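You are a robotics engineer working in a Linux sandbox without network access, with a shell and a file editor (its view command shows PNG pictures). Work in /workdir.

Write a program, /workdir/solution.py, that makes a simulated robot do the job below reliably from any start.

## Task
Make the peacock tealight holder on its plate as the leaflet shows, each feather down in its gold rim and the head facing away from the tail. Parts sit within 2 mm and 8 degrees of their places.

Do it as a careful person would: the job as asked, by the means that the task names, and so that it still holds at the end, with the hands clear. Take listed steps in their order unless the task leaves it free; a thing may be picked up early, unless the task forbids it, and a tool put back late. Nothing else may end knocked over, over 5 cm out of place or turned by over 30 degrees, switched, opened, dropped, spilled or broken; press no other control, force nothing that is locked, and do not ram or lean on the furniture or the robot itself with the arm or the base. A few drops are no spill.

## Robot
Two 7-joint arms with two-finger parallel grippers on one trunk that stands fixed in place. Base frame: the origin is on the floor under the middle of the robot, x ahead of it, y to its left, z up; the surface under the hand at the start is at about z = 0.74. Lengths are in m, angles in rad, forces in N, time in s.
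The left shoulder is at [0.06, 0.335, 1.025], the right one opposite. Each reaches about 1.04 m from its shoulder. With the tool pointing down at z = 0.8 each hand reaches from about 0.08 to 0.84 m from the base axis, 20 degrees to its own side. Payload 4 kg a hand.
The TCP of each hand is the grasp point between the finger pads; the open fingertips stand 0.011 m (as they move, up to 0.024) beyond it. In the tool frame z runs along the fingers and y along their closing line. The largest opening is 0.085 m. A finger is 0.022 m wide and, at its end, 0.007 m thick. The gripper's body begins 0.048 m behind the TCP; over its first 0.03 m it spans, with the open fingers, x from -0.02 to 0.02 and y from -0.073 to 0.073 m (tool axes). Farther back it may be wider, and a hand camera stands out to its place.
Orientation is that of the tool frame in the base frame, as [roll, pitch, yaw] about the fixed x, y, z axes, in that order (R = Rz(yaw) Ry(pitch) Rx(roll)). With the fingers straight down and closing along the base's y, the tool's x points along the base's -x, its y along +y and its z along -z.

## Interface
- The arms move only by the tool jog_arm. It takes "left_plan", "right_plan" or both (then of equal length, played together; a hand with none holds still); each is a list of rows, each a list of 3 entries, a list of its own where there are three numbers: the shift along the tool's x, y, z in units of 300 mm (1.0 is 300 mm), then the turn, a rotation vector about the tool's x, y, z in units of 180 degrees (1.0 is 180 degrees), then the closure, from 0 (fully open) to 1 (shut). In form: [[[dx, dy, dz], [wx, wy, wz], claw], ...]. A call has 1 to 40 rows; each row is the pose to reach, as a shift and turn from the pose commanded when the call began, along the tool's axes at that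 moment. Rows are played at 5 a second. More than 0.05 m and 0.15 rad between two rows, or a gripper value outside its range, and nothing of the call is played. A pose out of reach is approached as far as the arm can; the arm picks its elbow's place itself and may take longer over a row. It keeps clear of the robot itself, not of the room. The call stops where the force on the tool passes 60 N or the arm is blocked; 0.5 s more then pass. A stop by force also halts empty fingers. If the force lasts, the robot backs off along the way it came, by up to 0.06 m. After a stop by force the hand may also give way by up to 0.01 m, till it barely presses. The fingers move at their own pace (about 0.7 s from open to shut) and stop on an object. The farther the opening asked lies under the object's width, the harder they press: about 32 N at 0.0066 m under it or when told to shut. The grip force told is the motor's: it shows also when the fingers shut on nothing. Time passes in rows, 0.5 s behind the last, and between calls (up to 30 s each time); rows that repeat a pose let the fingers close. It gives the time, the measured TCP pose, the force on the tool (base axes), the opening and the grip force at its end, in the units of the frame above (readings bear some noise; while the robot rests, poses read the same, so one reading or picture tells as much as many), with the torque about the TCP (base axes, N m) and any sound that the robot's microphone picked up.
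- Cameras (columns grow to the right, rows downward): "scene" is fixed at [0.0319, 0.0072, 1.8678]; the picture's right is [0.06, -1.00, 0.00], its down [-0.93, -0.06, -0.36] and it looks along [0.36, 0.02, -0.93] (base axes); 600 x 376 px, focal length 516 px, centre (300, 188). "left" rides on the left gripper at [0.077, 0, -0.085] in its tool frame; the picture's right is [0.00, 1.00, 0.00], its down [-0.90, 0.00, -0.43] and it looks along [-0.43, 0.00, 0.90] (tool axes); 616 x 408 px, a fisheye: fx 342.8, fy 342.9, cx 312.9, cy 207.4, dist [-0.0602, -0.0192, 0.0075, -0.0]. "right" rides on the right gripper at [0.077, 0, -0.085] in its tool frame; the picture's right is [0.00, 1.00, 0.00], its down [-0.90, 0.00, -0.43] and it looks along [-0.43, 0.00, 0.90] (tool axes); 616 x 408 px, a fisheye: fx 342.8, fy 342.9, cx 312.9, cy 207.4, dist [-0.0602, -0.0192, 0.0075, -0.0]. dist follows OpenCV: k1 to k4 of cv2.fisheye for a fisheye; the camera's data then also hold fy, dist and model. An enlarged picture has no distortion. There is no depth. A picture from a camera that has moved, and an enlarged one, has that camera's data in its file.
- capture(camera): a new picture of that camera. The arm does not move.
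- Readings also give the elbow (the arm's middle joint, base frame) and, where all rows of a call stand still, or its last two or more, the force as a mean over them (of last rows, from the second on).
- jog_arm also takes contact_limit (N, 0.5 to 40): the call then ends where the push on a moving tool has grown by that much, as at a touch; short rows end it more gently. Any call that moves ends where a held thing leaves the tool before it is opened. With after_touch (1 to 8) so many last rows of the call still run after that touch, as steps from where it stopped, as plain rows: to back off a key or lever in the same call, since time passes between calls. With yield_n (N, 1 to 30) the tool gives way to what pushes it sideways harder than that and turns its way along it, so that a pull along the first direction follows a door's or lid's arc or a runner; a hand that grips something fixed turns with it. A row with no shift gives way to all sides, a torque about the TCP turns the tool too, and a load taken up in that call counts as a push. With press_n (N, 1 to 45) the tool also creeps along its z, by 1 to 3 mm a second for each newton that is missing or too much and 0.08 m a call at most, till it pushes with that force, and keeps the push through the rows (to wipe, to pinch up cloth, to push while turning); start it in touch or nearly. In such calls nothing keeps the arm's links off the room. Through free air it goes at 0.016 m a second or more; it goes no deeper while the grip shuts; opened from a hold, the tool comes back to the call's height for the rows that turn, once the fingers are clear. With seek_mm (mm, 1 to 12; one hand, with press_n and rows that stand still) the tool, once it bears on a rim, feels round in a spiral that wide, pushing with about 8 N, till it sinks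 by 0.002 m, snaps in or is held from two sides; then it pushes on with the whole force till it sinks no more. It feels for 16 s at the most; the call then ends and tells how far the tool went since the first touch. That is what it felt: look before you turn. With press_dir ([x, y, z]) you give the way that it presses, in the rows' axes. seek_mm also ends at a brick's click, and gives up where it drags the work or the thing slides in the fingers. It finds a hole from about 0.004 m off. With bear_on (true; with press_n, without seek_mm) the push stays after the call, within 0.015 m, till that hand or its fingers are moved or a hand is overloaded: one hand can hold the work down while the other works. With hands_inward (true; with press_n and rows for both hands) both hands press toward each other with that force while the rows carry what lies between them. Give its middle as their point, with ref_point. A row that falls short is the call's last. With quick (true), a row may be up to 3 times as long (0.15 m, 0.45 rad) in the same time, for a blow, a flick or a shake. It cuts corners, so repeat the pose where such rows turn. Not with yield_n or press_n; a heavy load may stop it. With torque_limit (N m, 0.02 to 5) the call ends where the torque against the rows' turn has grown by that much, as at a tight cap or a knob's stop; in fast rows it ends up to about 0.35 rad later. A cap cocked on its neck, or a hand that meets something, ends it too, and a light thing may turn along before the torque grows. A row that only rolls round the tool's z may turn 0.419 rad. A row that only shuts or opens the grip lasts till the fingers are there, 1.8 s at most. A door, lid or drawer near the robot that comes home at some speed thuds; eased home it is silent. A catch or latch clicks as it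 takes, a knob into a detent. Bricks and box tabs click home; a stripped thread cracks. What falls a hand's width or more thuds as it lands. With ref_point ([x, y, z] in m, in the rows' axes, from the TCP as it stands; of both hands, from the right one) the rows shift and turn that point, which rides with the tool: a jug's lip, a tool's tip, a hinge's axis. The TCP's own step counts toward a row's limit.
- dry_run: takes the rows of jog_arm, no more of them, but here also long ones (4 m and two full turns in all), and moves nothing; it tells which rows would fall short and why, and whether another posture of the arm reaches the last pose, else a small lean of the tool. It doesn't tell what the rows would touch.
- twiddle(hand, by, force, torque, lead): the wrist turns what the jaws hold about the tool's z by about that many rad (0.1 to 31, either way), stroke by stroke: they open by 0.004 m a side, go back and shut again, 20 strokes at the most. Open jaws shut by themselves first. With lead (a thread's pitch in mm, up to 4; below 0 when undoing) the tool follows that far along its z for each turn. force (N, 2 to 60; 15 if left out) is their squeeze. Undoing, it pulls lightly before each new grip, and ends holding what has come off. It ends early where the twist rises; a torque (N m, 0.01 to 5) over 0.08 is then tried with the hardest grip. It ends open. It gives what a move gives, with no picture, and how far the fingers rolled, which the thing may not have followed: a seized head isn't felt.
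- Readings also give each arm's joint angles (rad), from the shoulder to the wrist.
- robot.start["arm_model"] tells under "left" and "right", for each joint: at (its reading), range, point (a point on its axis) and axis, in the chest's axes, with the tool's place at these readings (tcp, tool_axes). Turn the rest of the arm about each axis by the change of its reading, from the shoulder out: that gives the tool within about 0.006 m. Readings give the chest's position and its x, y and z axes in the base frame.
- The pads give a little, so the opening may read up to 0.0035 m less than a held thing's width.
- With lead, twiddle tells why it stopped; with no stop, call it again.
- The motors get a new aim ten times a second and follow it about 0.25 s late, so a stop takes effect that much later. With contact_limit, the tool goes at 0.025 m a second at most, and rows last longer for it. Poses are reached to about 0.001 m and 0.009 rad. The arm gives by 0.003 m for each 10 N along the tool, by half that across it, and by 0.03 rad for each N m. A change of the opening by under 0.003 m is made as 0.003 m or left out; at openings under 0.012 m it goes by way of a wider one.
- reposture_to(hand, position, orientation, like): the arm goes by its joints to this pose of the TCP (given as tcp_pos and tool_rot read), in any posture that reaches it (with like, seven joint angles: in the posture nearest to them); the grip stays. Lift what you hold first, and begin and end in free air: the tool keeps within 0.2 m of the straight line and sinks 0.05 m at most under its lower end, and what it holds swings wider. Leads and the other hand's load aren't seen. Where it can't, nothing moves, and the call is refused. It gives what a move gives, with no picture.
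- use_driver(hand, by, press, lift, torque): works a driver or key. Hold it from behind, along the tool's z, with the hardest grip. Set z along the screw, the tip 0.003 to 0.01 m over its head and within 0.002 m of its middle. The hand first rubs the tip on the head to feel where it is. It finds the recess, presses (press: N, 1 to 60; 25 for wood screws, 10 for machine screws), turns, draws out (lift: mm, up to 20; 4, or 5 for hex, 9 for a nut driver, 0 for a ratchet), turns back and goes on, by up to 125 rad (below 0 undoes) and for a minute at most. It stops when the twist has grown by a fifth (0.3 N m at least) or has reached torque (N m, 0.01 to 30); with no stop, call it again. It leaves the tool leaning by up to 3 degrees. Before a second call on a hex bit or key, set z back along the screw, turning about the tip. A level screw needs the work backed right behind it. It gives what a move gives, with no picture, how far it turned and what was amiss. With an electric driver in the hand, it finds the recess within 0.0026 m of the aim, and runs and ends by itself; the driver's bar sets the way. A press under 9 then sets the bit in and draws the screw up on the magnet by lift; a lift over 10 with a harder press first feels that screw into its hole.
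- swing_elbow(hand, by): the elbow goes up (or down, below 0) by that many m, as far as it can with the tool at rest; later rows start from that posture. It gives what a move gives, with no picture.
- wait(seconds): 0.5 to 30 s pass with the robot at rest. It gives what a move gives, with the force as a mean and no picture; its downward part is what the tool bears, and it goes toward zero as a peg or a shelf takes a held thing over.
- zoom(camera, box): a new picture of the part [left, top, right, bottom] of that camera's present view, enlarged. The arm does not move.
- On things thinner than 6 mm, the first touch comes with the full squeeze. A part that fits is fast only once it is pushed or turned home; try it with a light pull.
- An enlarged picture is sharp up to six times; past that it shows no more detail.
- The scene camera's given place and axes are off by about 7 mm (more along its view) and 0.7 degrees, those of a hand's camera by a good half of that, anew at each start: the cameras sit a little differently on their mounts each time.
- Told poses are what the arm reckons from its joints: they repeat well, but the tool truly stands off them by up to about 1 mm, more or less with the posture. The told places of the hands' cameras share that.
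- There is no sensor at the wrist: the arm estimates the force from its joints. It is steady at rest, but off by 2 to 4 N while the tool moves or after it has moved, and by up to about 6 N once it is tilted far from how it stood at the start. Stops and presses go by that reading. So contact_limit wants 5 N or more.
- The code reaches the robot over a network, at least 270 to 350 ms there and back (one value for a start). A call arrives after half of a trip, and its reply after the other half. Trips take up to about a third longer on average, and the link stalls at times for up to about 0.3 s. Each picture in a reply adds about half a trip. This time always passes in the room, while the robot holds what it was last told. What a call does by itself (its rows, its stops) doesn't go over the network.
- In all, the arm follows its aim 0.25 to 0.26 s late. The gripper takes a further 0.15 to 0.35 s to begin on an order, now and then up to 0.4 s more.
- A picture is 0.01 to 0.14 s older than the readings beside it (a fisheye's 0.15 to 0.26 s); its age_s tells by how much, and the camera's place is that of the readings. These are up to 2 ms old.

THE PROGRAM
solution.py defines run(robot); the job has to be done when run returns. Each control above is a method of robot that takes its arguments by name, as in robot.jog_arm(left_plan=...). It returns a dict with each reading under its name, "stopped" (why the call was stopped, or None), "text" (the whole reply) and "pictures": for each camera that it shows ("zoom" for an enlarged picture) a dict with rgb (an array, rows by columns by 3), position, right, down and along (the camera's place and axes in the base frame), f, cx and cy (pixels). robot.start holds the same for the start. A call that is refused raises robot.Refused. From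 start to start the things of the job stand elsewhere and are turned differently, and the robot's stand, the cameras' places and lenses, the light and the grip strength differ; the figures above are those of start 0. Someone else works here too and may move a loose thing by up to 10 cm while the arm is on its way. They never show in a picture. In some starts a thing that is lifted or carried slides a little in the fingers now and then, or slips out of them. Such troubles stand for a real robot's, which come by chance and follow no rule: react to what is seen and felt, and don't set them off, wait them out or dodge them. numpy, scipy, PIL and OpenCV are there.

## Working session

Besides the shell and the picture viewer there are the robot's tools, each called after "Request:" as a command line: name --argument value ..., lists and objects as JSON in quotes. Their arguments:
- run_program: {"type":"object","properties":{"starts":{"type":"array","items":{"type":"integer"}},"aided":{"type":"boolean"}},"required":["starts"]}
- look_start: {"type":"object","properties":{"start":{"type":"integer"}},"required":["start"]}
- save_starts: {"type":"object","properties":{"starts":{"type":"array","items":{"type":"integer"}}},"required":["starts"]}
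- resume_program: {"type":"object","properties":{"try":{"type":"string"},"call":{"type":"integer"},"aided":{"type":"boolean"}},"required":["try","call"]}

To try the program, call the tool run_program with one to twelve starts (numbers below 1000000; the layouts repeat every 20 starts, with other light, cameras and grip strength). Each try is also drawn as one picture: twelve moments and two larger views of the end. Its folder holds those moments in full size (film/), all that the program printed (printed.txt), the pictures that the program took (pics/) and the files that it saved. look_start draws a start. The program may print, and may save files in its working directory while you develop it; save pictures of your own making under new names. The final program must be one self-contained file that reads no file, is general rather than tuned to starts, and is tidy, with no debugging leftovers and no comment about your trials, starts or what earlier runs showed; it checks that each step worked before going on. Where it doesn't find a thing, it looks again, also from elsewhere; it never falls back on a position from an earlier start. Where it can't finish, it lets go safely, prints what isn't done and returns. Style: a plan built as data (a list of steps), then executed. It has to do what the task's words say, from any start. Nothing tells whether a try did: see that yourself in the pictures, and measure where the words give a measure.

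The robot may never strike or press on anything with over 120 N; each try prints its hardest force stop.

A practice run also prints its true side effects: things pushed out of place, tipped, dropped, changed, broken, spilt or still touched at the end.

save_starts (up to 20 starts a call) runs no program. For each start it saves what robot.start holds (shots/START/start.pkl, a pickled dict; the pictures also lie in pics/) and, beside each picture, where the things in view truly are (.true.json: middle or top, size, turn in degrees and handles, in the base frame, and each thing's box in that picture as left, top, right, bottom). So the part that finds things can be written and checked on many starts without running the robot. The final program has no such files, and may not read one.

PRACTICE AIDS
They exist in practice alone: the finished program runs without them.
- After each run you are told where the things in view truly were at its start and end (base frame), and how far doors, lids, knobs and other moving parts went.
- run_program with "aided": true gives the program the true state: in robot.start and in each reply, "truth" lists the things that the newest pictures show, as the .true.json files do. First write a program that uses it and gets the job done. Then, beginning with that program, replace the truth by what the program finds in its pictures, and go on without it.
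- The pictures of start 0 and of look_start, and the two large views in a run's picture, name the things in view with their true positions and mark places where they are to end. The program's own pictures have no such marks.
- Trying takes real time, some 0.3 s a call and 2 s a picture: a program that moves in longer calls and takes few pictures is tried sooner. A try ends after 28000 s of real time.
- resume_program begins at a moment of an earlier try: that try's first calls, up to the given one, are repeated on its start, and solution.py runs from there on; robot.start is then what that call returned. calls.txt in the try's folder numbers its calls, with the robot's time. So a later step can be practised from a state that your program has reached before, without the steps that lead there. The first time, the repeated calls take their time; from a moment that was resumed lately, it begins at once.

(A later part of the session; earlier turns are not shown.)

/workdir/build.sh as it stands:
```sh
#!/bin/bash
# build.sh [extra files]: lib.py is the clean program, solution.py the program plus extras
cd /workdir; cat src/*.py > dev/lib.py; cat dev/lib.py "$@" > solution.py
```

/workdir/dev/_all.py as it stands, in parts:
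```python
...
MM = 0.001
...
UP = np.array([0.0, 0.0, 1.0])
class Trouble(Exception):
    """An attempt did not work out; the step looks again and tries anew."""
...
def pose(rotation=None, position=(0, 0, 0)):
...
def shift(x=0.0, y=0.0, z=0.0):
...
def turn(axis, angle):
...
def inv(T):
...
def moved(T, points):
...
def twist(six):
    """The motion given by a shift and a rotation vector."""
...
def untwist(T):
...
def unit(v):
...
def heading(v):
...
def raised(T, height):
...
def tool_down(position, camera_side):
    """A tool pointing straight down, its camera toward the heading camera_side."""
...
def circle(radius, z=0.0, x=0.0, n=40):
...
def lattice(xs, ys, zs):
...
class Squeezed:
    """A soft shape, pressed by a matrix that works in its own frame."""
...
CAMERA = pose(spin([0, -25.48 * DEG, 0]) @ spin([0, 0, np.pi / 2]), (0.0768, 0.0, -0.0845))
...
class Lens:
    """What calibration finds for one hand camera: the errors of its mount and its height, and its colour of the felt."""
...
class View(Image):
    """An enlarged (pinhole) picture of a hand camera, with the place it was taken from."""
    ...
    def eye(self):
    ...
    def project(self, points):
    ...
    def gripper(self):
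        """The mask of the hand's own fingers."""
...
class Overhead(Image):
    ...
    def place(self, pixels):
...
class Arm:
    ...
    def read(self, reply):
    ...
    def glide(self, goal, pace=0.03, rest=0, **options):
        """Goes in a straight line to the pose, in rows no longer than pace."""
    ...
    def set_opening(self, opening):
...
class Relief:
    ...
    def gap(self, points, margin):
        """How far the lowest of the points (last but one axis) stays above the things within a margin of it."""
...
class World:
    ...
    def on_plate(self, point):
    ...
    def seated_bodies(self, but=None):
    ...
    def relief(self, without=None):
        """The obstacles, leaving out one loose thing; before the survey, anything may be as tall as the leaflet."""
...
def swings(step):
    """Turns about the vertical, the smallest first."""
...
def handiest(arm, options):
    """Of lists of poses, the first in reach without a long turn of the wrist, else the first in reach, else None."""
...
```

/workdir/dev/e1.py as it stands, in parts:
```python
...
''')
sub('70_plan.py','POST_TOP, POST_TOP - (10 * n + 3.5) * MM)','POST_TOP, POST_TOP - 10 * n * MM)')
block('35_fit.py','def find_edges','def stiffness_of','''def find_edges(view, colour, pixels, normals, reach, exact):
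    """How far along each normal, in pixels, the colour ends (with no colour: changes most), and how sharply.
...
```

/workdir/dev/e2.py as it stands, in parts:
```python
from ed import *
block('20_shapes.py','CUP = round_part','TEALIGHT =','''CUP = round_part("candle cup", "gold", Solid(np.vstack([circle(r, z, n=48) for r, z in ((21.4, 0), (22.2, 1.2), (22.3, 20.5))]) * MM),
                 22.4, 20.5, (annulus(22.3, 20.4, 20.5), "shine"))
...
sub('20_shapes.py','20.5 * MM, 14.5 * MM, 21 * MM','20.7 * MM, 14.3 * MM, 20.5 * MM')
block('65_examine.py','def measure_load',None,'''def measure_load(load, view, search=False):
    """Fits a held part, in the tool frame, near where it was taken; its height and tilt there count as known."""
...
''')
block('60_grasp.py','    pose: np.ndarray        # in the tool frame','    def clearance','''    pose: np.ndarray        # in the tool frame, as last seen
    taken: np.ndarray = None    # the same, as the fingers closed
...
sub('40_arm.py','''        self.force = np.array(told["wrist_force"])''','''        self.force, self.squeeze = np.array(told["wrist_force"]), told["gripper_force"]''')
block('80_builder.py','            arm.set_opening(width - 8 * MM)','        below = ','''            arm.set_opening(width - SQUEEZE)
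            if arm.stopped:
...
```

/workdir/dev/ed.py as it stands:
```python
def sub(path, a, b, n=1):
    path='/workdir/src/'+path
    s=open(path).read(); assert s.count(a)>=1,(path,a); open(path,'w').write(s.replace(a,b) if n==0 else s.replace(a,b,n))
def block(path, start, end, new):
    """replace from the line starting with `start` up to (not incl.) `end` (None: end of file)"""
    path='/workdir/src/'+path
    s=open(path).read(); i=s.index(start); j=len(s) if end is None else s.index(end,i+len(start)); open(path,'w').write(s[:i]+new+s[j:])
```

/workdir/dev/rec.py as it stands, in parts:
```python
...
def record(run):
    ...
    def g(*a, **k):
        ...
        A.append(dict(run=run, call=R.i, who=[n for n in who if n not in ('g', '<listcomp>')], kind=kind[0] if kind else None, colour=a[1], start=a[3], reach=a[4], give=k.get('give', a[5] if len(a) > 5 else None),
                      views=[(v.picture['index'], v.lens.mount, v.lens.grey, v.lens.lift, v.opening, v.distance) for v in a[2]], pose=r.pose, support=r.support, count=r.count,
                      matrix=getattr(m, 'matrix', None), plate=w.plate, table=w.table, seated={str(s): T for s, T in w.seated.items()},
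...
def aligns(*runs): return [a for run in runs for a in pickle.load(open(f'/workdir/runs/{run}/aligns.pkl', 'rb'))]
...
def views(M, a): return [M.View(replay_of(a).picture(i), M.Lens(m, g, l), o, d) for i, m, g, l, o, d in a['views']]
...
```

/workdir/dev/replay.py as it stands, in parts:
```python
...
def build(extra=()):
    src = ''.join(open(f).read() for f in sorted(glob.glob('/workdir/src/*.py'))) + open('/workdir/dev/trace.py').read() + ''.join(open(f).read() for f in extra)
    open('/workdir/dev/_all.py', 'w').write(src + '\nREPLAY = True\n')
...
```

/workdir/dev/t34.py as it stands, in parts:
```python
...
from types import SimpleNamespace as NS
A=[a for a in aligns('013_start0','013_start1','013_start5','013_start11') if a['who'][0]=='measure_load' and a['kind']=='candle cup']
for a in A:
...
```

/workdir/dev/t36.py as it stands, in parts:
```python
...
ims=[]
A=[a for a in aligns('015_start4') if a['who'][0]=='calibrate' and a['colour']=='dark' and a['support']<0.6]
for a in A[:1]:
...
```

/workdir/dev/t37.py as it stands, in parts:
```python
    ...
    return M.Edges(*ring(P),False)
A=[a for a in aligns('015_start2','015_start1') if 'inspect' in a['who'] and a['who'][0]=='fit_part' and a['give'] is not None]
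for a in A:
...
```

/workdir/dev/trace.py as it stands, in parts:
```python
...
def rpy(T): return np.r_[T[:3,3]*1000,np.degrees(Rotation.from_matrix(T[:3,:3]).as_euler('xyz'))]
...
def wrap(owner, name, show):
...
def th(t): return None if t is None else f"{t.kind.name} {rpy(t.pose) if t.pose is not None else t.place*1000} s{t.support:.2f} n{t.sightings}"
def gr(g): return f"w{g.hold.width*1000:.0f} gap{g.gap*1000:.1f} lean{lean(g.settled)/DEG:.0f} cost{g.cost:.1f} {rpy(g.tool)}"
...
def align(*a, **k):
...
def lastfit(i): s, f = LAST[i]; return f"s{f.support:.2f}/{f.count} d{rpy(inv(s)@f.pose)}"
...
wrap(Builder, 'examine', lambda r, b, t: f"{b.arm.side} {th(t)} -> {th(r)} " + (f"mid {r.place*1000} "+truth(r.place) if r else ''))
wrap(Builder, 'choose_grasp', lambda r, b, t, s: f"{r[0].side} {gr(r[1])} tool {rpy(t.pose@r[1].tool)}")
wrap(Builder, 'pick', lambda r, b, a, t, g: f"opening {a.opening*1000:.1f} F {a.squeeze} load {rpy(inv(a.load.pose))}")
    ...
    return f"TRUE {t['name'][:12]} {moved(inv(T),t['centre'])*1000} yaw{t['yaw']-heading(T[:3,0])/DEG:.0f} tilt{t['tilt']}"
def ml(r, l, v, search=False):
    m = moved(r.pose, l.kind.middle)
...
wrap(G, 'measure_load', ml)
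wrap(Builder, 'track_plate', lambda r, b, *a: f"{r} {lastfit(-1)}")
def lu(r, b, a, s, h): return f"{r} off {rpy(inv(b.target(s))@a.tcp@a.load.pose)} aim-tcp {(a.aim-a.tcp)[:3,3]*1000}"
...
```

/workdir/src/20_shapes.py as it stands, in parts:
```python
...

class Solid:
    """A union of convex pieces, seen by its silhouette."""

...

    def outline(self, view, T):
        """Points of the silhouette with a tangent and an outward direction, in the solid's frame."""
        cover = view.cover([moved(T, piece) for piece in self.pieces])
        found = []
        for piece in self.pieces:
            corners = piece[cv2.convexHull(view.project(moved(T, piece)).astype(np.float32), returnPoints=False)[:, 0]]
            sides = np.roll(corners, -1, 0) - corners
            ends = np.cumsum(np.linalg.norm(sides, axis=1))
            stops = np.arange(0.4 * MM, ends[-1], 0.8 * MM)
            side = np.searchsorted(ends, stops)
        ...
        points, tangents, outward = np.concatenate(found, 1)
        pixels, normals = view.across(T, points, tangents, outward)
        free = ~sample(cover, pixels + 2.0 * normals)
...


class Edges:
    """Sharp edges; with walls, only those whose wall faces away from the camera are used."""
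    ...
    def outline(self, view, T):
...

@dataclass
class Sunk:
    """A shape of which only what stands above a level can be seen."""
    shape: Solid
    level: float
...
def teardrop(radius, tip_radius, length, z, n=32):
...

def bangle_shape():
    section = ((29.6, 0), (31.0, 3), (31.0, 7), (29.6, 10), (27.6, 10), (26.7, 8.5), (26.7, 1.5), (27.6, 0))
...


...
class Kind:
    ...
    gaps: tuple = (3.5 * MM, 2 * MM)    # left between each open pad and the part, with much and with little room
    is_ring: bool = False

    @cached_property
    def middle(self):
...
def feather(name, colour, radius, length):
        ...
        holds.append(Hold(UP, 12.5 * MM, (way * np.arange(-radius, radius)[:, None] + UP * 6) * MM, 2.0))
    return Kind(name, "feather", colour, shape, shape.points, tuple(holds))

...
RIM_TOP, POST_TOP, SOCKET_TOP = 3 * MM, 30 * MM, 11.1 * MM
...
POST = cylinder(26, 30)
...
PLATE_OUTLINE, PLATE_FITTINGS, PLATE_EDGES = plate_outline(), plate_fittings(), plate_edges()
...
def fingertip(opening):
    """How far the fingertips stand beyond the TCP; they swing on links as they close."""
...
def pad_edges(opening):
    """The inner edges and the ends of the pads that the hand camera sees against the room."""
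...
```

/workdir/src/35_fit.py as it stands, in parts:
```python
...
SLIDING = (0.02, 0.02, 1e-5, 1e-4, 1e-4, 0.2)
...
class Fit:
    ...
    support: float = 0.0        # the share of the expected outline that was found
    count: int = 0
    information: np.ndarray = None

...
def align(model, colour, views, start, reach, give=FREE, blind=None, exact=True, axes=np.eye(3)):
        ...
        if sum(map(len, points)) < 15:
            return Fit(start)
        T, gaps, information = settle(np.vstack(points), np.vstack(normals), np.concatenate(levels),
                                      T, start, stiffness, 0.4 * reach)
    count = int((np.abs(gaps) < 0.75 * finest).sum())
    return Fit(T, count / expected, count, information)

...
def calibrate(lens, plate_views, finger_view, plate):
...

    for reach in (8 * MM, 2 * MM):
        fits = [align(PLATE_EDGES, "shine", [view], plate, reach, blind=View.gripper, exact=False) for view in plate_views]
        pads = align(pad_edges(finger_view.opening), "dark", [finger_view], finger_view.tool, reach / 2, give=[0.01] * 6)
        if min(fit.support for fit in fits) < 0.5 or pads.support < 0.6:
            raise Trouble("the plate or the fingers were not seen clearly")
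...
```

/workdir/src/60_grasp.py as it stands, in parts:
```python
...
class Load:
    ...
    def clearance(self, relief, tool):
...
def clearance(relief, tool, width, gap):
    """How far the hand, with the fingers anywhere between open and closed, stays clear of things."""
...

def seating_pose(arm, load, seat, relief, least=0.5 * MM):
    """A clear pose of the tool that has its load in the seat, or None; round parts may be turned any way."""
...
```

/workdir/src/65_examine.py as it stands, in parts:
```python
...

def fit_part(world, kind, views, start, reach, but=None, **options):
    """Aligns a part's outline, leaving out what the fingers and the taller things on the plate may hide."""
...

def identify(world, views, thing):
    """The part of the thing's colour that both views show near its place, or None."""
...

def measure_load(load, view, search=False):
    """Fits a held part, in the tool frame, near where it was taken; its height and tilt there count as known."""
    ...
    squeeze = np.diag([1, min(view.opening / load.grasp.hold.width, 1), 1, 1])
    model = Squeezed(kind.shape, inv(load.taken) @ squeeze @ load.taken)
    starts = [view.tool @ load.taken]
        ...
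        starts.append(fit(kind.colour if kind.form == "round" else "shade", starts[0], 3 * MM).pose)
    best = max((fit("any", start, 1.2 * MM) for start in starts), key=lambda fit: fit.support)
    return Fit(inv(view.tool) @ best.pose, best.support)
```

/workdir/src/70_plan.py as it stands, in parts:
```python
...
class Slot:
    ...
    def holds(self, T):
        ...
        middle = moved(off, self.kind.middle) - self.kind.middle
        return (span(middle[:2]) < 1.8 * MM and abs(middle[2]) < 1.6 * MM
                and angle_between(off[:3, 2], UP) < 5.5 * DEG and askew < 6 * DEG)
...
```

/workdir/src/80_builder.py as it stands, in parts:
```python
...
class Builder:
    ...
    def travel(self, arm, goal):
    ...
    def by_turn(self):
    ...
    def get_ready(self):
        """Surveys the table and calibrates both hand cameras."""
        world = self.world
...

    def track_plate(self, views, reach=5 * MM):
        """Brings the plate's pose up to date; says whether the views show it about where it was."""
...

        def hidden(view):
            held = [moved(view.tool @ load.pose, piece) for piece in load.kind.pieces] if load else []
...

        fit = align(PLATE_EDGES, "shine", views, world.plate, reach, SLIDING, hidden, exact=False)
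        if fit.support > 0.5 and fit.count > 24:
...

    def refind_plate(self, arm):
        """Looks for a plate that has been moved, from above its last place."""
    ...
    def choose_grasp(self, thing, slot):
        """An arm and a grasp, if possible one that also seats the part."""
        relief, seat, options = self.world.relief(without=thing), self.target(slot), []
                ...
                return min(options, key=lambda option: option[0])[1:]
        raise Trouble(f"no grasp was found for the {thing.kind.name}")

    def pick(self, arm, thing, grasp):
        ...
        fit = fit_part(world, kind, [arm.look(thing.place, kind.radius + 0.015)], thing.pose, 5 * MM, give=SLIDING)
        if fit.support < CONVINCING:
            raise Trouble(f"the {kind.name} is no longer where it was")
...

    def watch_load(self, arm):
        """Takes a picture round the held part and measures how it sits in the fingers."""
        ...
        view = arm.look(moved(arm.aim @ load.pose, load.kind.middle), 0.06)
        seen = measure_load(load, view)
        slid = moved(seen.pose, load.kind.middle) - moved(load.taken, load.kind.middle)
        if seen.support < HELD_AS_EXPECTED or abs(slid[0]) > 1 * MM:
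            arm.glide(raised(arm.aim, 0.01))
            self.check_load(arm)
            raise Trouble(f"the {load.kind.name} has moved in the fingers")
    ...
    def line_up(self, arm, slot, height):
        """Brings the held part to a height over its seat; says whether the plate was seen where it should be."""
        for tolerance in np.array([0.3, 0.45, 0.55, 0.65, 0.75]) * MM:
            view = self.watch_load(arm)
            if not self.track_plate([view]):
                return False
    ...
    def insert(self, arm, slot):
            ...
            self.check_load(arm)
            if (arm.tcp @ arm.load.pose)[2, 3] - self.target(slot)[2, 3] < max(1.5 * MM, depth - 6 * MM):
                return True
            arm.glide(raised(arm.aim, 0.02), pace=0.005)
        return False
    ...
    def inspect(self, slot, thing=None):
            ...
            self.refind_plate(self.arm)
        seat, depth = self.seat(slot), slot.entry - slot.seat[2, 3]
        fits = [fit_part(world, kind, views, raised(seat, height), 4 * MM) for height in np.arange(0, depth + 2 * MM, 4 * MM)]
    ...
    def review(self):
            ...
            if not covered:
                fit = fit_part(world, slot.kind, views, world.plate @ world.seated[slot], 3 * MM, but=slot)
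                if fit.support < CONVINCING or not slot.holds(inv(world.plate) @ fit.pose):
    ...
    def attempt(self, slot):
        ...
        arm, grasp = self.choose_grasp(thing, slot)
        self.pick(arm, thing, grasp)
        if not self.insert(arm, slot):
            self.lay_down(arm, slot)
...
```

```bash
cd /workdir/dev && cat > e3.py <<'E'
from ed import *
# face model
block('20_shapes.py','    def outline(self, view, T):\n        """Points of the silhouette','        pixels, normals = view.across','''    def outline(self, view, T):
        """Points of the silhouette with a tangent and an outward direction, in the solid's frame."""
        cover = view.cover([moved(T, piece) for piece in self.pieces])
        found = []
        for piece in self.pieces:
            points, tangents = around(piece, view.project(moved(T, piece)))
            found.append(np.stack([points, tangents, points - piece.mean(0)]))
        points, tangents, outward = np.concatenate(found, 1)
''')
sub('20_shapes.py','class Solid:','''def around(points, flat):
    """Evenly spaced points, with their tangents, along those points that make the hull of a flat image of them."""
    corners = points[cv2.convexHull(flat.astype(np.float32), returnPoints=False)[:, 0]]
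    sides = np.roll(corners, -1, 0) - corners
    ends = np.cumsum(np.linalg.norm(sides, axis=1))
    stops = np.arange(0.4 * MM, ends[-1], 0.8 * MM)
    side = np.searchsorted(ends, stops)
    return corners[side] + sides[side] - unit(sides[side]) * (ends[side] - stops)[:, None], unit(sides[side])


class Solid:''')
sub('20_shapes.py','def bangle_shape','''def feather_face(radius, length):
    """The edges of a feather's top and of its gem."""
    loops = (teardrop(radius, 2.5, length, 10.3) * MM, circle(0.355 * radius, 11.9) * MM)
    points, tangents = np.concatenate([around(loop, loop[:, :2]) for loop in loops], 1)
    return Edges(points, tangents, np.cross(tangents, UP), walls=False)


def bangle_shape''')
sub('20_shapes.py','    is_ring: bool = False\n','    is_ring: bool = False\n    face: Edges = None      # edges that show it exactly from above, wherever it lies\n')
sub('20_shapes.py','shape.points, tuple(holds))','shape.points, tuple(holds), face=feather_face(radius, length))')
# fits
sub('35_fit.py','    count: int = 0\n','    expected: int = 0           # how many of its points should have been in view\n')
sub('35_fit.py','            return Fit(start)\n','            return Fit(start, 0.0, expected)\n')
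sub('35_fit.py','''    count = int((np.abs(gaps) < 0.75 * finest).sum())
    return Fit(T, count / expected, count, information)''','''    return Fit(T, (np.abs(gaps) < 0.75 * finest).sum() / expected, expected, information)


def best_of(fits):
    return max(fits, key=lambda fit: fit.support)''')
block('35_fit.py','    for reach in (8 * MM, 2 * MM):','        if min(fit','''    def seek(model, colour, view, start, reach, offsets, **options):
        return best_of(align(model, colour, [view], start @ shift(*offset), reach, **options) for offset in offsets)

    for reach, offsets in ((7 * MM, np.vstack([np.zeros(3), np.eye(3), -np.eye(3)]) * 8 * MM), (2 * MM, np.zeros((1, 3)))):
        fits = [seek(PLATE_EDGES, "shine", view, plate, reach, offsets, blind=View.gripper, exact=False) for view in plate_views]
        pads = seek(pad_edges(finger_view.opening), "dark", finger_view, finger_view.tool, reach / 2, offsets, give=[0.01] * 6)
''')
block('65_examine.py','def fit_part','def identify','''def hidden_by(world, kind, T, but=None):
    """Gives the mask, for any view, of the fingers and of the things on the plate that are as tall as the part."""
    top = moved(T, kind.body)[:, 2].max()
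    bodies = [moved(world.plate, POST)] + world.seated_bodies(but)
    return lambda view: view.gripper() | view.cover([body for body in bodies if body[:, 2].max() > top - 4 * MM])


def fit_part(world, kind, views, start, reach, but=None, **options):
    """Aligns what can be seen of a part's outline."""
    model, colour = kind.outline
    if kind.form == "feather" and world.on_plate(start[:3, 3]):
        model = Sunk(model, world.plate[2, 3] + RIM_TOP + 1.5 * MM)
    return align(model, colour, views, start, reach, blind=hidden_by(world, kind, start, but), **options)


def fit_seated(world, slot, views, seat):
    """The best fit of a slot's part in its seat, or stuck anywhere on the way down to it."""
    kind, heights = slot.kind, np.arange(0, slot.entry - slot.seat[2, 3] + 2 * MM, 4 * MM)
    level = fit_part(world, kind, views, seat, 3 * MM, slot, give=SLIDING)
    free = best_of(fit_part(world, kind, views, raised(seat, height), 4 * MM, slot) for height in heights)
    if kind.face and max(level.support, free.support) > CONVINCING:
        return best_of(align(kind.face, "any", views, fit.pose, 1 * MM, blind=hidden_by(world, kind, seat, slot))
                       for fit in (level, free))
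    return level if free.support < level.support + 0.15 else free


''')
sub('65_examine.py','''    best = max((fit("any", start, 1.2 * MM) for start in starts), key=lambda fit: fit.support)''','''    best = best_of(fit("any", start, 1.2 * MM) for start in starts)''')
sub('70_plan.py','abs(middle[2]) < 1.6 * MM','-2.5 * MM < middle[2] < 1.8 * MM')
block('80_builder.py','        seat, depth = self.seat(slot), slot.entry','        if fit.support < CONVINCING:','''        fit = fit_seated(world, slot, views, self.seat(slot))
''')
sub('80_builder.py','fit = fit_part(world, slot.kind, views, world.plate @ world.seated[slot], 3 * MM, but=slot)','fit = fit_seated(world, slot, views, world.plate @ world.seated[slot])')
block('80_builder.py','    def track_plate','        def hidden','''    def track_plate(self, views, reach=5 * MM, unseen=False):
        """Brings the plate's pose up to date; says whether it is about where it was, or unseen if too little of it shows."""
        world, load = self.world, self.arm.load

''')
block('80_builder.py','        fit = align(PLATE_EDGES, "shine", views','    def refind_plate','''        give = (reach, reach, 1e-5, 1e-4, 1e-4, reach / 0.7)
        fit = align(PLATE_EDGES, "shine", views, world.plate, reach, give, hidden, exact=False)
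        if fit.expected < 25:
            return unseen
        if fit.support > 0.55:
            world.plate = fit.pose
        return fit.support > 0.55

''')
sub('80_builder.py','''        for tolerance in np.array([0.3, 0.45, 0.55, 0.65, 0.75]) * MM:
            view = self.watch_load(arm)
            if not self.track_plate([view]):''','''        for n, tolerance in enumerate(np.array([0.3, 0.45, 0.55, 0.65, 0.75]) * MM):
            view = self.watch_load(arm)
            if not self.track_plate([view], unseen=n > 0):''')
# drag
sub('60_grasp.py','def seating_pose','''def dragging_poses(arm, thing, relief):
    """The tool's poses on top of a hemmed-in part, before and after drawing it into the open; None if there are none."""
    body = moved(thing.pose, thing.kind.body)
    top = np.r_[thing.place[:2], body[:, 2].max() + fingertip(DRAG_OPENING)]

    def room(way):
        free = all(relief.gap(body + way * share, 0) > -2.5 * MM for share in (0.25, 0.5, 0.75, 1))
        return free * sum(relief.gap(body + way, margin) > -2.5 * MM for margin in np.arange(2, 26, 2) * MM)

    for way in sorted(filter(room, circle(0.025, n=16)), key=room, reverse=True):
        tools = (tool_down(top + way * share, heading(arm.aim[:3, 0]) + swing) for share in (0, 0.15, 0.3) for swing in swings(15))
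        options = ([tool, shift(*way) @ tool, raised(tool, 0.02)] for tool in tools)
        poses = handiest(arm, (poses for poses in options if all(clearance(relief, T, DRAG_OPENING, 0) > 2.5 * MM for T in poses)))
        if poses:
            return poses[:2]
    return None


def seating_pose''')
sub('60_grasp.py','\n\n@dataclass\nclass Grasp','DRAG_OPENING = 3 * MM\n\n\n@dataclass\nclass Grasp')
sub('80_builder.py','''        raise Trouble(f"no grasp was found for the {thing.kind.name}")
''','''        return None, None

    def drag(self, thing):
        """Draws a feather that the fingers cannot get round into the open, with their tips on top of it."""
        for arm in self.by_turn():
            poses = thing.kind.form == "feather" and dragging_poses(arm, thing, self.world.relief(without=thing))
            if poses:
                self.travel(arm, raised(poses[0], 0.02))
                arm.set_opening(DRAG_OPENING)
                arm.glide(raised(poses[0], -2 * MM), pace=1.5 * MM, contact_limit=5.0)
                way = (poses[1] - poses[0])[:3, 3]
                arm.glide(shift(*way) @ arm.aim, pace=2 * MM, press_n=5.0)
                arm.glide(raised(arm.aim, 0.03), pace=0.01)
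                thing.place, thing.pose = thing.place + way, shift(*way) @ thing.pose
                return
        raise Trouble(f"no grasp was found for the {thing.kind.name}")
''')
sub('80_builder.py','"""An arm and a grasp, if possible one that also seats the part."""','"""An arm and a grasp, if possible one that also seats the part; twice None if there is none."""')
sub('80_builder.py','''        self.pick(arm, thing, grasp)
''','''        if grasp is None:
            self.drag(thing)
            return
        self.pick(arm, thing, grasp)
''')
# in-hand check after the descent
sub('80_builder.py','''depth - 6 * MM):
                return True''','''depth - 6 * MM):
                self.watch_load(arm)
                return True''')
E
python e3.py; cd ..; sed -i 's/f.count/f.expected/g' dev/trace.py; sed -i 's/count=r.count/count=r.expected/' dev/rec.py
python - <<'E'
s=open('/workdir/dev/trace.py').read()
s=s.replace('''lambda r, b, t, s: f"{r[0].side} {gr(r[1])} tool {rpy(t.pose@r[1].tool)}")''','''lambda r, b, t, s: f"{r[0].side} {gr(r[1])} tool {rpy(t.pose@r[1].tool)}" if r[0] else 'none')
wrap(Builder, 'drag', lambda r, b, t: th(t))''')
s=s.replace("lambda r, b, *a: f\"{r} {lastfit(-1)}\")","lambda r, b, *a, **k: f\"{r} {lastfit(-1)}\")")
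open('/workdir/dev/trace.py','w').write(s)
E
./build.sh dev/trace.py; cd dev; cat > t38.py <<'E'
from rec import *
import time
M=build(); np.set_printoptions(precision=1,suppress=True); rng=np.random.default_rng(0)
for run in ('015_start4','015_start2','013_start5'):
    A=[a for a in aligns(run) if a['who'][0]=='calibrate']
    for call in sorted({a['call'] for a in A})[:2]:
        B=[a for a in A if a['call']==call]; n=[a['colour'] for a in B].index('dark'); out=[]
        for trial in range(4):
            vs=[views(M,a)[0] for a in B[:n+1]]; lens=M.Lens(np.eye(4),vs[0].lens.grey,0)
            for v in vs: v.lens=lens
            if trial:
                out0=mount0; lens.mount=mount0@M.twist(np.r_[M.unit(rng.normal(size=3))*0.011,M.unit(rng.normal(size=3))*0.015])
            t0=time.time()
            try:
                p,mis=M.calibrate(lens,vs[:-1],vs[-1],B[0]['start'])
                if not trial: mount0=lens.mount
                out.append(f"{mis:.1f} {M.untwist(lens.mount)*1000}")
            except M.Trouble: out.append('FAIL')
        print(run,call,' | '.join(out),round(time.time()-t0,1))
E
python t38.py
```

```text
015_start4 27 1.1 [-2.3  0.6  2.7  3.2 -9.1 -4. ] | 1.1 [-2.3  0.6  2.7  3.2 -9.1 -4.1] | 1.1 [-2.3  0.6  2.7  3.2 -9.1 -4.1] | 1.1 [-2.3  0.6  2.7  3.2 -9.  -4.1] 0.5
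015_start4 35 1.5 [ 1.3 -3.1 12.  -0.2 -3.4 -1.8] | 1.5 [ 1.3 -3.1 12.  -0.2 -3.4 -1.9] | 1.5 [ 1.3 -3.1 12.  -0.2 -3.4 -1.9] | 1.5 [ 1.3 -3.1 12.  -0.2 -3.4 -1.8] 0.5
015_start2 27 1.4 [ 1.7 -0.4 -4.  -2.2 -1.2 -1.5] | 1.4 [ 1.7 -0.4 -3.9 -2.2 -1.1 -1.6] | FAIL | FAIL 0.4
015_start2 36 1.7 [-2.9  0.   2.9 -4.1 10.8  2.3] | 1.7 [-2.9  0.   2.9 -4.1 10.8  2.3] | 1.7 [-2.9  0.1  2.8 -4.1 10.7  2.5] | 1.7 [-2.9  0.1  2.8 -4.1 10.7  2.4] 0.5
013_start5 28 1.5 [-0.5 -4.2 -5.8 -4.  -6.4 -1.3] | 1.5 [-0.5 -4.2 -5.8 -4.  -6.4 -1.3] | FAIL | 1.4 [-0.5 -4.2 -5.8 -4.  -6.4 -1.3] 0.5
013_start5 37 1.1 [-1.1 -0.9  5.9 -0.5 -8.6 -2.1] | 1.1 [-1.1 -0.9  5.9 -0.5 -8.6 -2.2] | 1.1 [-1.2 -0.9  5.9 -0.5 -8.5 -2.4] | 1.0 [-1.2 -0.9  5.9 -0.5 -8.2 -3.1] 0.5
```

```bash
cd /workdir/dev && cat > e4.py <<'E'
from ed import *
block('35_fit.py','def calibrate',None,'''def calibrate(lens, plate_views, finger_view, plate):
    """Finds the camera's mount from views of the plate and of the fingers; returns the plate's pose and the misfit."""
    jitter = np.diag(np.square([0.3 * MM] * 3 + [0.001] * 3))
    offsets = np.vstack([np.zeros(3), np.eye(3), -np.eye(3), 2 * UP, -2 * UP]) * 7 * MM

    def sighting(model, colour, view, start, reach, **options):
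        """The model's pose in the camera's frame, and the weight that it deserves."""
        fit = best_of(align(model, colour, [view], start @ shift(*offset), reach, **options) for offset in offsets)
        if fit.support < 0.65:
            raise Trouble("the plate or the fingers were not seen clearly")
        covariance = np.linalg.inv(6 * fit.information + np.eye(6)) + jitter
        return inv(view.camera) @ fit.pose, np.linalg.cholesky(np.linalg.inv(covariance)).T

    def unpack(x):
        return twist(x[:6]), plate @ shift(*x[6:9]) @ turn("z", x[9])

    def residuals(x):
        mount, place = unpack(x)
        return np.concatenate([weight @ untwist(inv(place) @ told @ mount @ seen) for told, seen, weight in plates]
                              + [weight @ untwist(CAMERA @ mount @ seen) for seen, weight in pads] + [x[:6] / 0.008])

    for reach, finger_views in ((7 * MM, []), (3.5 * MM, [finger_view]), (2 * MM, [finger_view])):
        plates = [(view.told, *sighting(PLATE_EDGES, "shine", view, plate, reach, blind=View.gripper, exact=False))
                  for view in plate_views]
        pads = [sighting(pad_edges(view.opening), "dark", view, view.tool, reach, give=[0.01] * 6) for view in finger_views]
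        solution = least_squares(residuals, np.zeros(10), x_scale=1e-3)
        lens.mount, plate = unpack(solution.x)
    return plate, float(np.abs(solution.fun).max())


''')
E
python e4.py; cd ..; ./build.sh dev/trace.py; cd dev; python t38.py
```

```text
015_start4 27 1.1 [-2.3  0.6  2.7  3.2 -9.1 -4.1] | 1.1 [-2.3  0.6  2.7  3.2 -9.1 -4.1] | 1.1 [-2.3  0.6  2.7  3.2 -9.1 -4.1] | 1.1 [-2.3  0.6  2.7  3.2 -9.1 -4.1] 1.4
015_start4 35 1.5 [ 1.3 -3.1 12.  -0.2 -3.4 -2. ] | 1.5 [ 1.3 -3.1 12.  -0.2 -3.4 -1.9] | 1.5 [ 1.3 -3.1 12.  -0.2 -3.4 -1.9] | 1.5 [ 1.3 -3.1 12.  -0.2 -3.4 -2. ] 1.3
015_start2 27 1.4 [ 1.7 -0.4 -3.9 -2.2 -1.1 -1.6] | 1.4 [ 1.7 -0.4 -3.9 -2.2 -1.  -1.6] | FAIL | FAIL 0.2
015_start2 36 1.7 [-2.9  0.   2.9 -4.1 10.7  2.4] | 1.7 [-2.9  0.   2.9 -4.1 10.7  2.4] | 1.7 [-2.9  0.   2.9 -4.1 10.7  2.4] | 1.7 [-2.9  0.   2.9 -4.1 10.7  2.4] 1.3
013_start5 28 1.5 [-0.5 -4.2 -5.8 -4.  -6.4 -1.3] | 1.5 [-0.5 -4.2 -5.8 -4.  -6.4 -1.3] | FAIL | 1.5 [-0.5 -4.2 -5.8 -4.  -6.4 -1.3] 1.4
013_start5 37 1.1 [-1.1 -0.9  5.9 -0.5 -8.5 -2.4] | 1.1 [-1.1 -0.9  5.9 -0.5 -8.5 -2.4] | 1.1 [-1.1 -0.9  5.9 -0.5 -8.5 -2.4] | 1.1 [-1.1 -0.9  5.9 -0.5 -8.5 -2.4] 1.3
```

```bash
cd /workdir/dev && cat > e5.py <<'E'
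from ed import *
sub('35_fit.py','    offsets = np.vstack([np.zeros(3), np.eye(3), -np.eye(3), 2 * UP, -2 * UP]) * 7 * MM\n','    offsets = sorted(lattice(*[np.arange(-2, 3) * 7 * MM] * 3), key=span)\n')
sub('35_fit.py','''        fit = best_of(align(model, colour, [view], start @ shift(*offset), reach, **options) for offset in offsets)
''','''        fit = Fit(start)
        for offset in offsets:
            if fit.support < 0.85:
                fit = best_of([fit, align(model, colour, [view], start @ shift(*offset), reach, **options)])
''')
E
python e5.py; cd ..; ./build.sh dev/trace.py; cd dev; python t38.py
```

```text
015_start4 27 1.1 [-2.3  0.6  2.7  3.2 -9.1 -4.1] | 1.1 [-2.3  0.6  2.7  3.2 -9.1 -4.1] | 1.1 [-2.3  0.6  2.7  3.2 -9.1 -4.1] | 1.1 [-2.3  0.6  2.7  3.2 -9.1 -4.1] 0.3
015_start4 35 1.5 [ 1.3 -3.1 12.  -0.2 -3.4 -1.9] | 1.5 [ 1.3 -3.1 12.  -0.2 -3.4 -1.9] | 1.5 [ 1.3 -3.1 12.  -0.2 -3.4 -1.9] | 1.5 [ 1.3 -3.1 12.  -0.2 -3.4 -1.9] 0.2
015_start2 27 1.4 [ 1.7 -0.4 -3.9 -2.2 -1.1 -1.6] | 1.4 [ 1.7 -0.4 -3.9 -2.2 -1.1 -1.6] | 1.4 [ 1.7 -0.4 -3.9 -2.2 -1.1 -1.6] | 1.4 [ 1.7 -0.4 -3.9 -2.2 -1.1 -1.6] 0.6
015_start2 36 1.7 [-2.9  0.   2.9 -4.1 10.7  2.4] | 1.7 [-2.9  0.   2.9 -4.1 10.7  2.4] | 1.7 [-2.9  0.   2.9 -4.1 10.7  2.4] | 1.7 [-2.9  0.   2.9 -4.1 10.7  2.4] 0.2
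013_start5 28 1.5 [-0.5 -4.2 -5.8 -4.  -6.4 -1.3] | 1.5 [-0.5 -4.2 -5.8 -4.  -6.4 -1.3] | 1.5 [-0.5 -4.2 -5.8 -4.  -6.4 -1.2] | 1.5 [-0.5 -4.2 -5.8 -4.  -6.4 -1.3] 0.4
013_start5 37 1.1 [-1.1 -0.9  5.9 -0.5 -8.5 -2.4] | 1.1 [-1.1 -0.9  5.9 -0.5 -8.5 -2.4] | 1.1 [-1.1 -0.9  5.9 -0.5 -8.5 -2.4] | 1.1 [-1.1 -0.9  5.9 -0.5 -8.5 -2.4] 0.2
```

```bash
cd /workdir/dev && cat > e6.py <<'E'
from ed import *
sub('65_examine.py','def measure_load(load, view, search=False):','def measure_load(load, view, sunk_to=0.0, search=False):')
sub('65_examine.py','model = Squeezed(kind.shape, inv(load.taken) @ squeeze @ load.taken)','model = Sunk(Squeezed(kind.shape, inv(load.taken) @ squeeze @ load.taken), sunk_to)')
sub('80_builder.py','def watch_load(self, arm):','def watch_load(self, arm, slot):')
sub('80_builder.py','self.watch_load(arm)','self.watch_load(arm, slot)',0)
sub('80_builder.py','seen = measure_load(load, view)','seen = measure_load(load, view, 0.0 if slot.drop else self.world.plate[2, 3] + slot.entry + 1.5 * MM)')
sub('80_builder.py','''            arm.glide(raised(arm.aim, 0.01))
            self.check_load''','''            arm.glide(raised(arm.aim, 0.015), pace=0.005)
            self.check_load''')
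E
python e6.py; cd ..; sed -i 's/def ml(r, l, v, search=False)/def ml(r, l, v, *a, **k)/' dev/trace.py; ./build.sh dev/trace.py; python -c "import solution"
cat > dev/tv.sh <<'E'
#!/bin/bash
# tv.sh run: the trace without the routine lines
grep -v "^      " /workdir/runs/$1/trace.txt | grep -v "track_plate True\|line_up True\|calibrate\|survey\|attempt ====.*True" | grep -v "measure_load s\(1.00\|0.[789]\)" | sed 's/  */ /g; s/small green feather/green/g; s/large \(teal\|blue\) feather/\1/g; s/TRUE.*//' | cut -c1-${2:-170}
E
chmod +x dev/tv.sh
```

```text
(no output)
```

Request:
run_program --starts '[1,2,4]' --aided true

```text
start 1: the program ran to its end; ended at 1306 s after 718 calls; force stops 0; side effects: none; picture: runs/016_start1/film.png
truly, at the start (base frame, m): peacock plate middle [0.413, -0.175, 0.772], turned -90.0 degrees; purple silk bangle middle [0.242, -0.163, 0.754], turned 149.0 degrees; gold silk bangle middle [0.254, -0.282, 0.756], turned -10.0 degrees; purple silk bangle middle [0.451, -0.538, 0.752], turned 149.0 degrees; candle cup middle [0.339, -0.377, 0.761], turned -124.0 degrees; tealight middle [0.58, -0.436, 0.748], turned -164.0 degrees; peacock head middle [0.392, -0.45, 0.791], turned -142.0 degrees; large teal feather middle [0.532, 0.006, 0.757], turned 38.0 degrees; large blue feather middle [0.559, 0.069, 0.749], turned -110.0 degrees; large teal feather middle [0.488, 0.096, 0.757], turned -75.0 degrees; large blue feather middle [0.406, -0.006, 0.757], turned 142.0 degrees; large teal feather middle [0.423, 0.221, 0.746], turned -50.0 degrees; large blue feather middle [0.278, 0.222, 0.746], turned 111.0 degrees; large teal feather middle [0.266, -0.01, 0.757], turned 82.0 degrees; small green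 feather middle [0.339, 0.011, 0.757], turned 131.0 degrees; small green feather middle [0.34, 0.076, 0.757], turned 11.0 degrees
truly, at the end (base frame, m): peacock plate middle [0.461, -0.266, 0.772], turned -92.0 degrees; purple silk bangle middle [0.46, -0.275, 0.787], turned -173.0 degrees; gold silk bangle middle [0.254, -0.282, 0.756], turned -10.0 degrees; purple silk bangle middle [0.428, -0.287, 0.791], turned -152.0 degrees; candle cup middle [0.339, -0.377, 0.761], turned -124.0 degrees; tealight middle [0.58, -0.436, 0.748], turned -164.0 degrees; peacock head middle [0.392, -0.45, 0.791], turned -142.0 degrees; large teal feather middle [0.526, -0.318, 0.769], turned -31.0 degrees; large blue feather middle [0.541, -0.27, 0.769], turned -1.0 degrees; large teal feather middle [0.529, -0.22, 0.769], turned 29.0 degrees; large blue feather middle [0.489, -0.352, 0.769], turned -65.0 degrees; large teal feather middle [0.447, -0.168, 0.769], turned 88.0 degrees; large blue feather middle [0.495, -0.183, 0.769], turned 58.0 degrees; large teal feather middle [0.439, -0.363, 0.769], turned -91.0 degrees; small green feather middle [0.491, -0.306, 0.769], turned -38.0 degrees; small green feather middle [0.505, -0.268, 0.769], turned -1.0 degrees
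large teal feather in outer rim 7: the large teal feather has moved in the fingers
purple bangle number 1 on the post: the purple bangle has moved in the fingers
purple bangle number 1 on the post: it does not sit right
purple bangle number 1 on the post: the purple bangle has moved in the fingers
purple bangle number 1 on the post: the purple bangle has moved in the fingers
purple bangle number 1 on the post: it does not sit right
purple bangle number 1 on the post: the purple bangle has moved in the fingers
purple bangle number 1 on the post: the purple bangle has moved in the fingers
purple bangle number 1 on the post: the purple bangle has moved in the fingers
purple bangle number 1 on the post: the purple bangle has moved in the fingers
purple bangle number 1 on the post: the fingers did not close on the purple bangle
purple bangle number 1 on the post: the fingers did not close on the purple bangle
purple bangle number 1 on the post: the fingers did not close on the purple bangle
Not done: purple bangle number 1 on the post; gold bangle number 2 on the post; purple bangle number 3 on the post; candle cup in the post; tealight in the cup; peacock head in its socket
calls 718 sim 1306 cpu 75 real 900

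start 2: the program ran to its end; ended at 1362 s after 777 calls; force stops 0; side effects: none; picture: runs/016_start2/film.png
truly, at the start (base frame, m): peacock plate middle [0.513, -0.025, 0.772], turned -90.0 degrees; purple silk bangle middle [0.354, -0.208, 0.756], turned 90.0 degrees; gold silk bangle middle [0.354, -0.325, 0.756], turned 33.0 degrees; purple silk bangle middle [0.495, -0.315, 0.756], turned -90.0 degrees; candle cup middle [0.507, -0.235, 0.761], turned 178.0 degrees; tealight middle [0.57, -0.241, 0.759], turned -122.0 degrees; peacock head middle [0.553, -0.388, 0.78], turned 57.0 degrees; large teal feather middle [0.594, 0.154, 0.757], turned -17.0 degrees; large blue feather middle [0.616, 0.224, 0.757], turned -74.0 degrees; large teal feather middle [0.507, 0.275, 0.757], turned -103.0 degrees; large blue feather middle [0.673, 0.278, 0.746], turned 62.0 degrees; large teal feather middle [0.426, 0.273, 0.757], turned -118.0 degrees; large blue feather middle [0.401, 0.369, 0.746], turned -141.0 degrees; large teal feather middle [0.453, 0.203, 0.757], turned 91.0 degrees; small green feather middle [0.336, 0.017, 0.746], turned -102.0 degrees; small green feather middle [0.354, -0.044, 0.757], turned -116.0 degrees
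truly, at the end (base frame, m): peacock plate middle [0.516, -0.13, 0.772], turned -90.0 degrees; purple silk bangle middle [0.499, -0.131, 0.768], turned -73.0 degrees; gold silk bangle middle [0.354, -0.325, 0.756], turned 33.0 degrees; purple silk bangle middle [0.497, 0.067, 0.756], turned -9.0 degrees; candle cup middle [0.507, -0.277, 0.761], turned -165.0 degrees; tealight middle [0.574, -0.254, 0.759], turned -108.0 degrees; peacock head middle [0.553, -0.388, 0.78], turned 57.0 degrees; large teal feather middle [0.497, -0.229, 0.769], turned -90.0 degrees; large blue feather middle [0.546, -0.216, 0.769], turned -61.0 degrees; large teal feather middle [0.579, -0.087, 0.772], turned 28.0 degrees; large blue feather middle [0.596, -0.131, 0.769], turned -2.0 degrees; large teal feather middle [0.499, -0.033, 0.769], turned 90.0 degrees; large blue feather middle [0.548, -0.046, 0.769], turned 58.0 degrees; large teal feather middle [0.582, -0.18, 0.769], turned -31.0 degrees; small green feather middle [0.548, -0.093, 0.769], turned 36.0 degrees; small green feather middle [0.512, -0.191, 0.769], turned -78.0 degrees
purple bangle number 1 on the post: the purple bangle has moved in the fingers
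purple bangle number 1 on the post: it does not sit right
purple bangle number 1 on the post: the purple bangle has moved in the fingers
purple bangle number 1 on the post: the purple bangle has moved in the fingers
purple bangle number 1 on the post: it does not sit right
purple bangle number 1 on the post: the purple bangle has moved in the fingers
purple bangle number 1 on the post: the purple bangle has moved in the fingers
purple bangle number 1 on the post: it does not sit right
purple bangle number 1 on the post: the purple bangle has moved in the fingers
purple bangle number 1 on the post: the purple bangle is no longer where it was
purple bangle number 1 on the post: the purple bangle has moved in the fingers
purple bangle number 1 on the post: the purple bangle has moved in the fingers
Not done: purple bangle number 1 on the post; gold bangle number 2 on the post; purple bangle number 3 on the post; candle cup in the post; tealight in the cup; peacock head in its socket
calls 777 sim 1362 cpu 85 real 967

start 4: the program ran to its end; ended at 950 s after 430 calls; force stops 0; side effects: none; picture: runs/016_start4/film.png
truly, at the start (base frame, m): peacock plate middle [0.463, -0.075, 0.772], turned -90.0 degrees; purple silk bangle middle [0.293, -0.157, 0.754], turned -177.0 degrees; gold silk bangle middle [0.296, -0.061, 0.756], turned 180.0 degrees; purple silk bangle middle [0.437, -0.471, 0.745], turned 114.0 degrees; candle cup middle [0.434, -0.286, 0.761], turned 87.0 degrees; tealight middle [0.525, -0.284, 0.759], turned -126.0 degrees; peacock head middle [0.537, -0.441, 0.78], turned -135.0 degrees; large teal feather middle [0.668, 0.168, 0.746], turned 137.0 degrees; large blue feather middle [0.544, 0.165, 0.757], turned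 12.0 degrees; large teal feather middle [0.355, 0.289, 0.749], turned 168.0 degrees; large blue feather middle [0.454, 0.08, 0.757], turned 16.0 degrees; large teal feather middle [0.483, 0.288, 0.75], turned -43.0 degrees; large blue feather middle [0.404, 0.267, 0.757], turned 169.0 degrees; large teal feather middle [0.31, 0.082, 0.757], turned 3.0 degrees; small green feather middle [0.285, 0.196, 0.746], turned 53.0 degrees; small green feather middle [0.332, 0.166, 0.757], turned 19.0 degrees
truly, at the end (base frame, m): peacock plate middle [0.462, -0.075, 0.772], turned -90.0 degrees; purple silk bangle middle [0.292, -0.157, 0.754], turned -177.0 degrees; gold silk bangle middle [0.296, -0.061, 0.756], turned 180.0 degrees; purple silk bangle middle [0.437, -0.471, 0.745], turned 114.0 degrees; candle cup middle [0.434, -0.286, 0.761], turned 87.0 degrees; tealight middle [0.525, -0.284, 0.759], turned -126.0 degrees; peacock head middle [0.537, -0.441, 0.78], turned -135.0 degrees; large teal feather middle [0.668, 0.168, 0.746], turned 137.0 degrees; large blue feather middle [0.544, 0.165, 0.757], turned 12.0 degrees; large teal feather middle [0.355, 0.289, 0.749], turned 168.0 degrees; large blue feather middle [0.454, 0.08, 0.757], turned 16.0 degrees; large teal feather middle [0.483, 0.288, 0.75], turned -43.0 degrees; large blue feather middle [0.404, 0.267, 0.757], turned 169.0 degrees; large teal feather middle [0.31, 0.082, 0.757], turned 3.0 degrees; small green feather middle [0.267, 0.198, 0.746], turned 52.0 degrees; small green feather middle [0.494, -0.114, 0.769], turned -37.0 degrees
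small green feather in inner rim 1: the small green feather has moved in the fingers
Not done: small green feather in inner rim 4; small green feather in inner rim 5; large teal feather in outer rim 1; large teal feather in outer rim 3; large teal feather in outer rim 5; large teal feather in outer rim 7; large blue feather in outer rim 2; large blue feather in outer rim 4; large blue feather in outer rim 6; purple bangle number 1 on the post; gold bangle number 2 on the post; purple bangle number 3 on the post; candle cup in the post; tealight in the cup; peacock head in its socket
calls 430 sim 950 cpu 37 real 591
```

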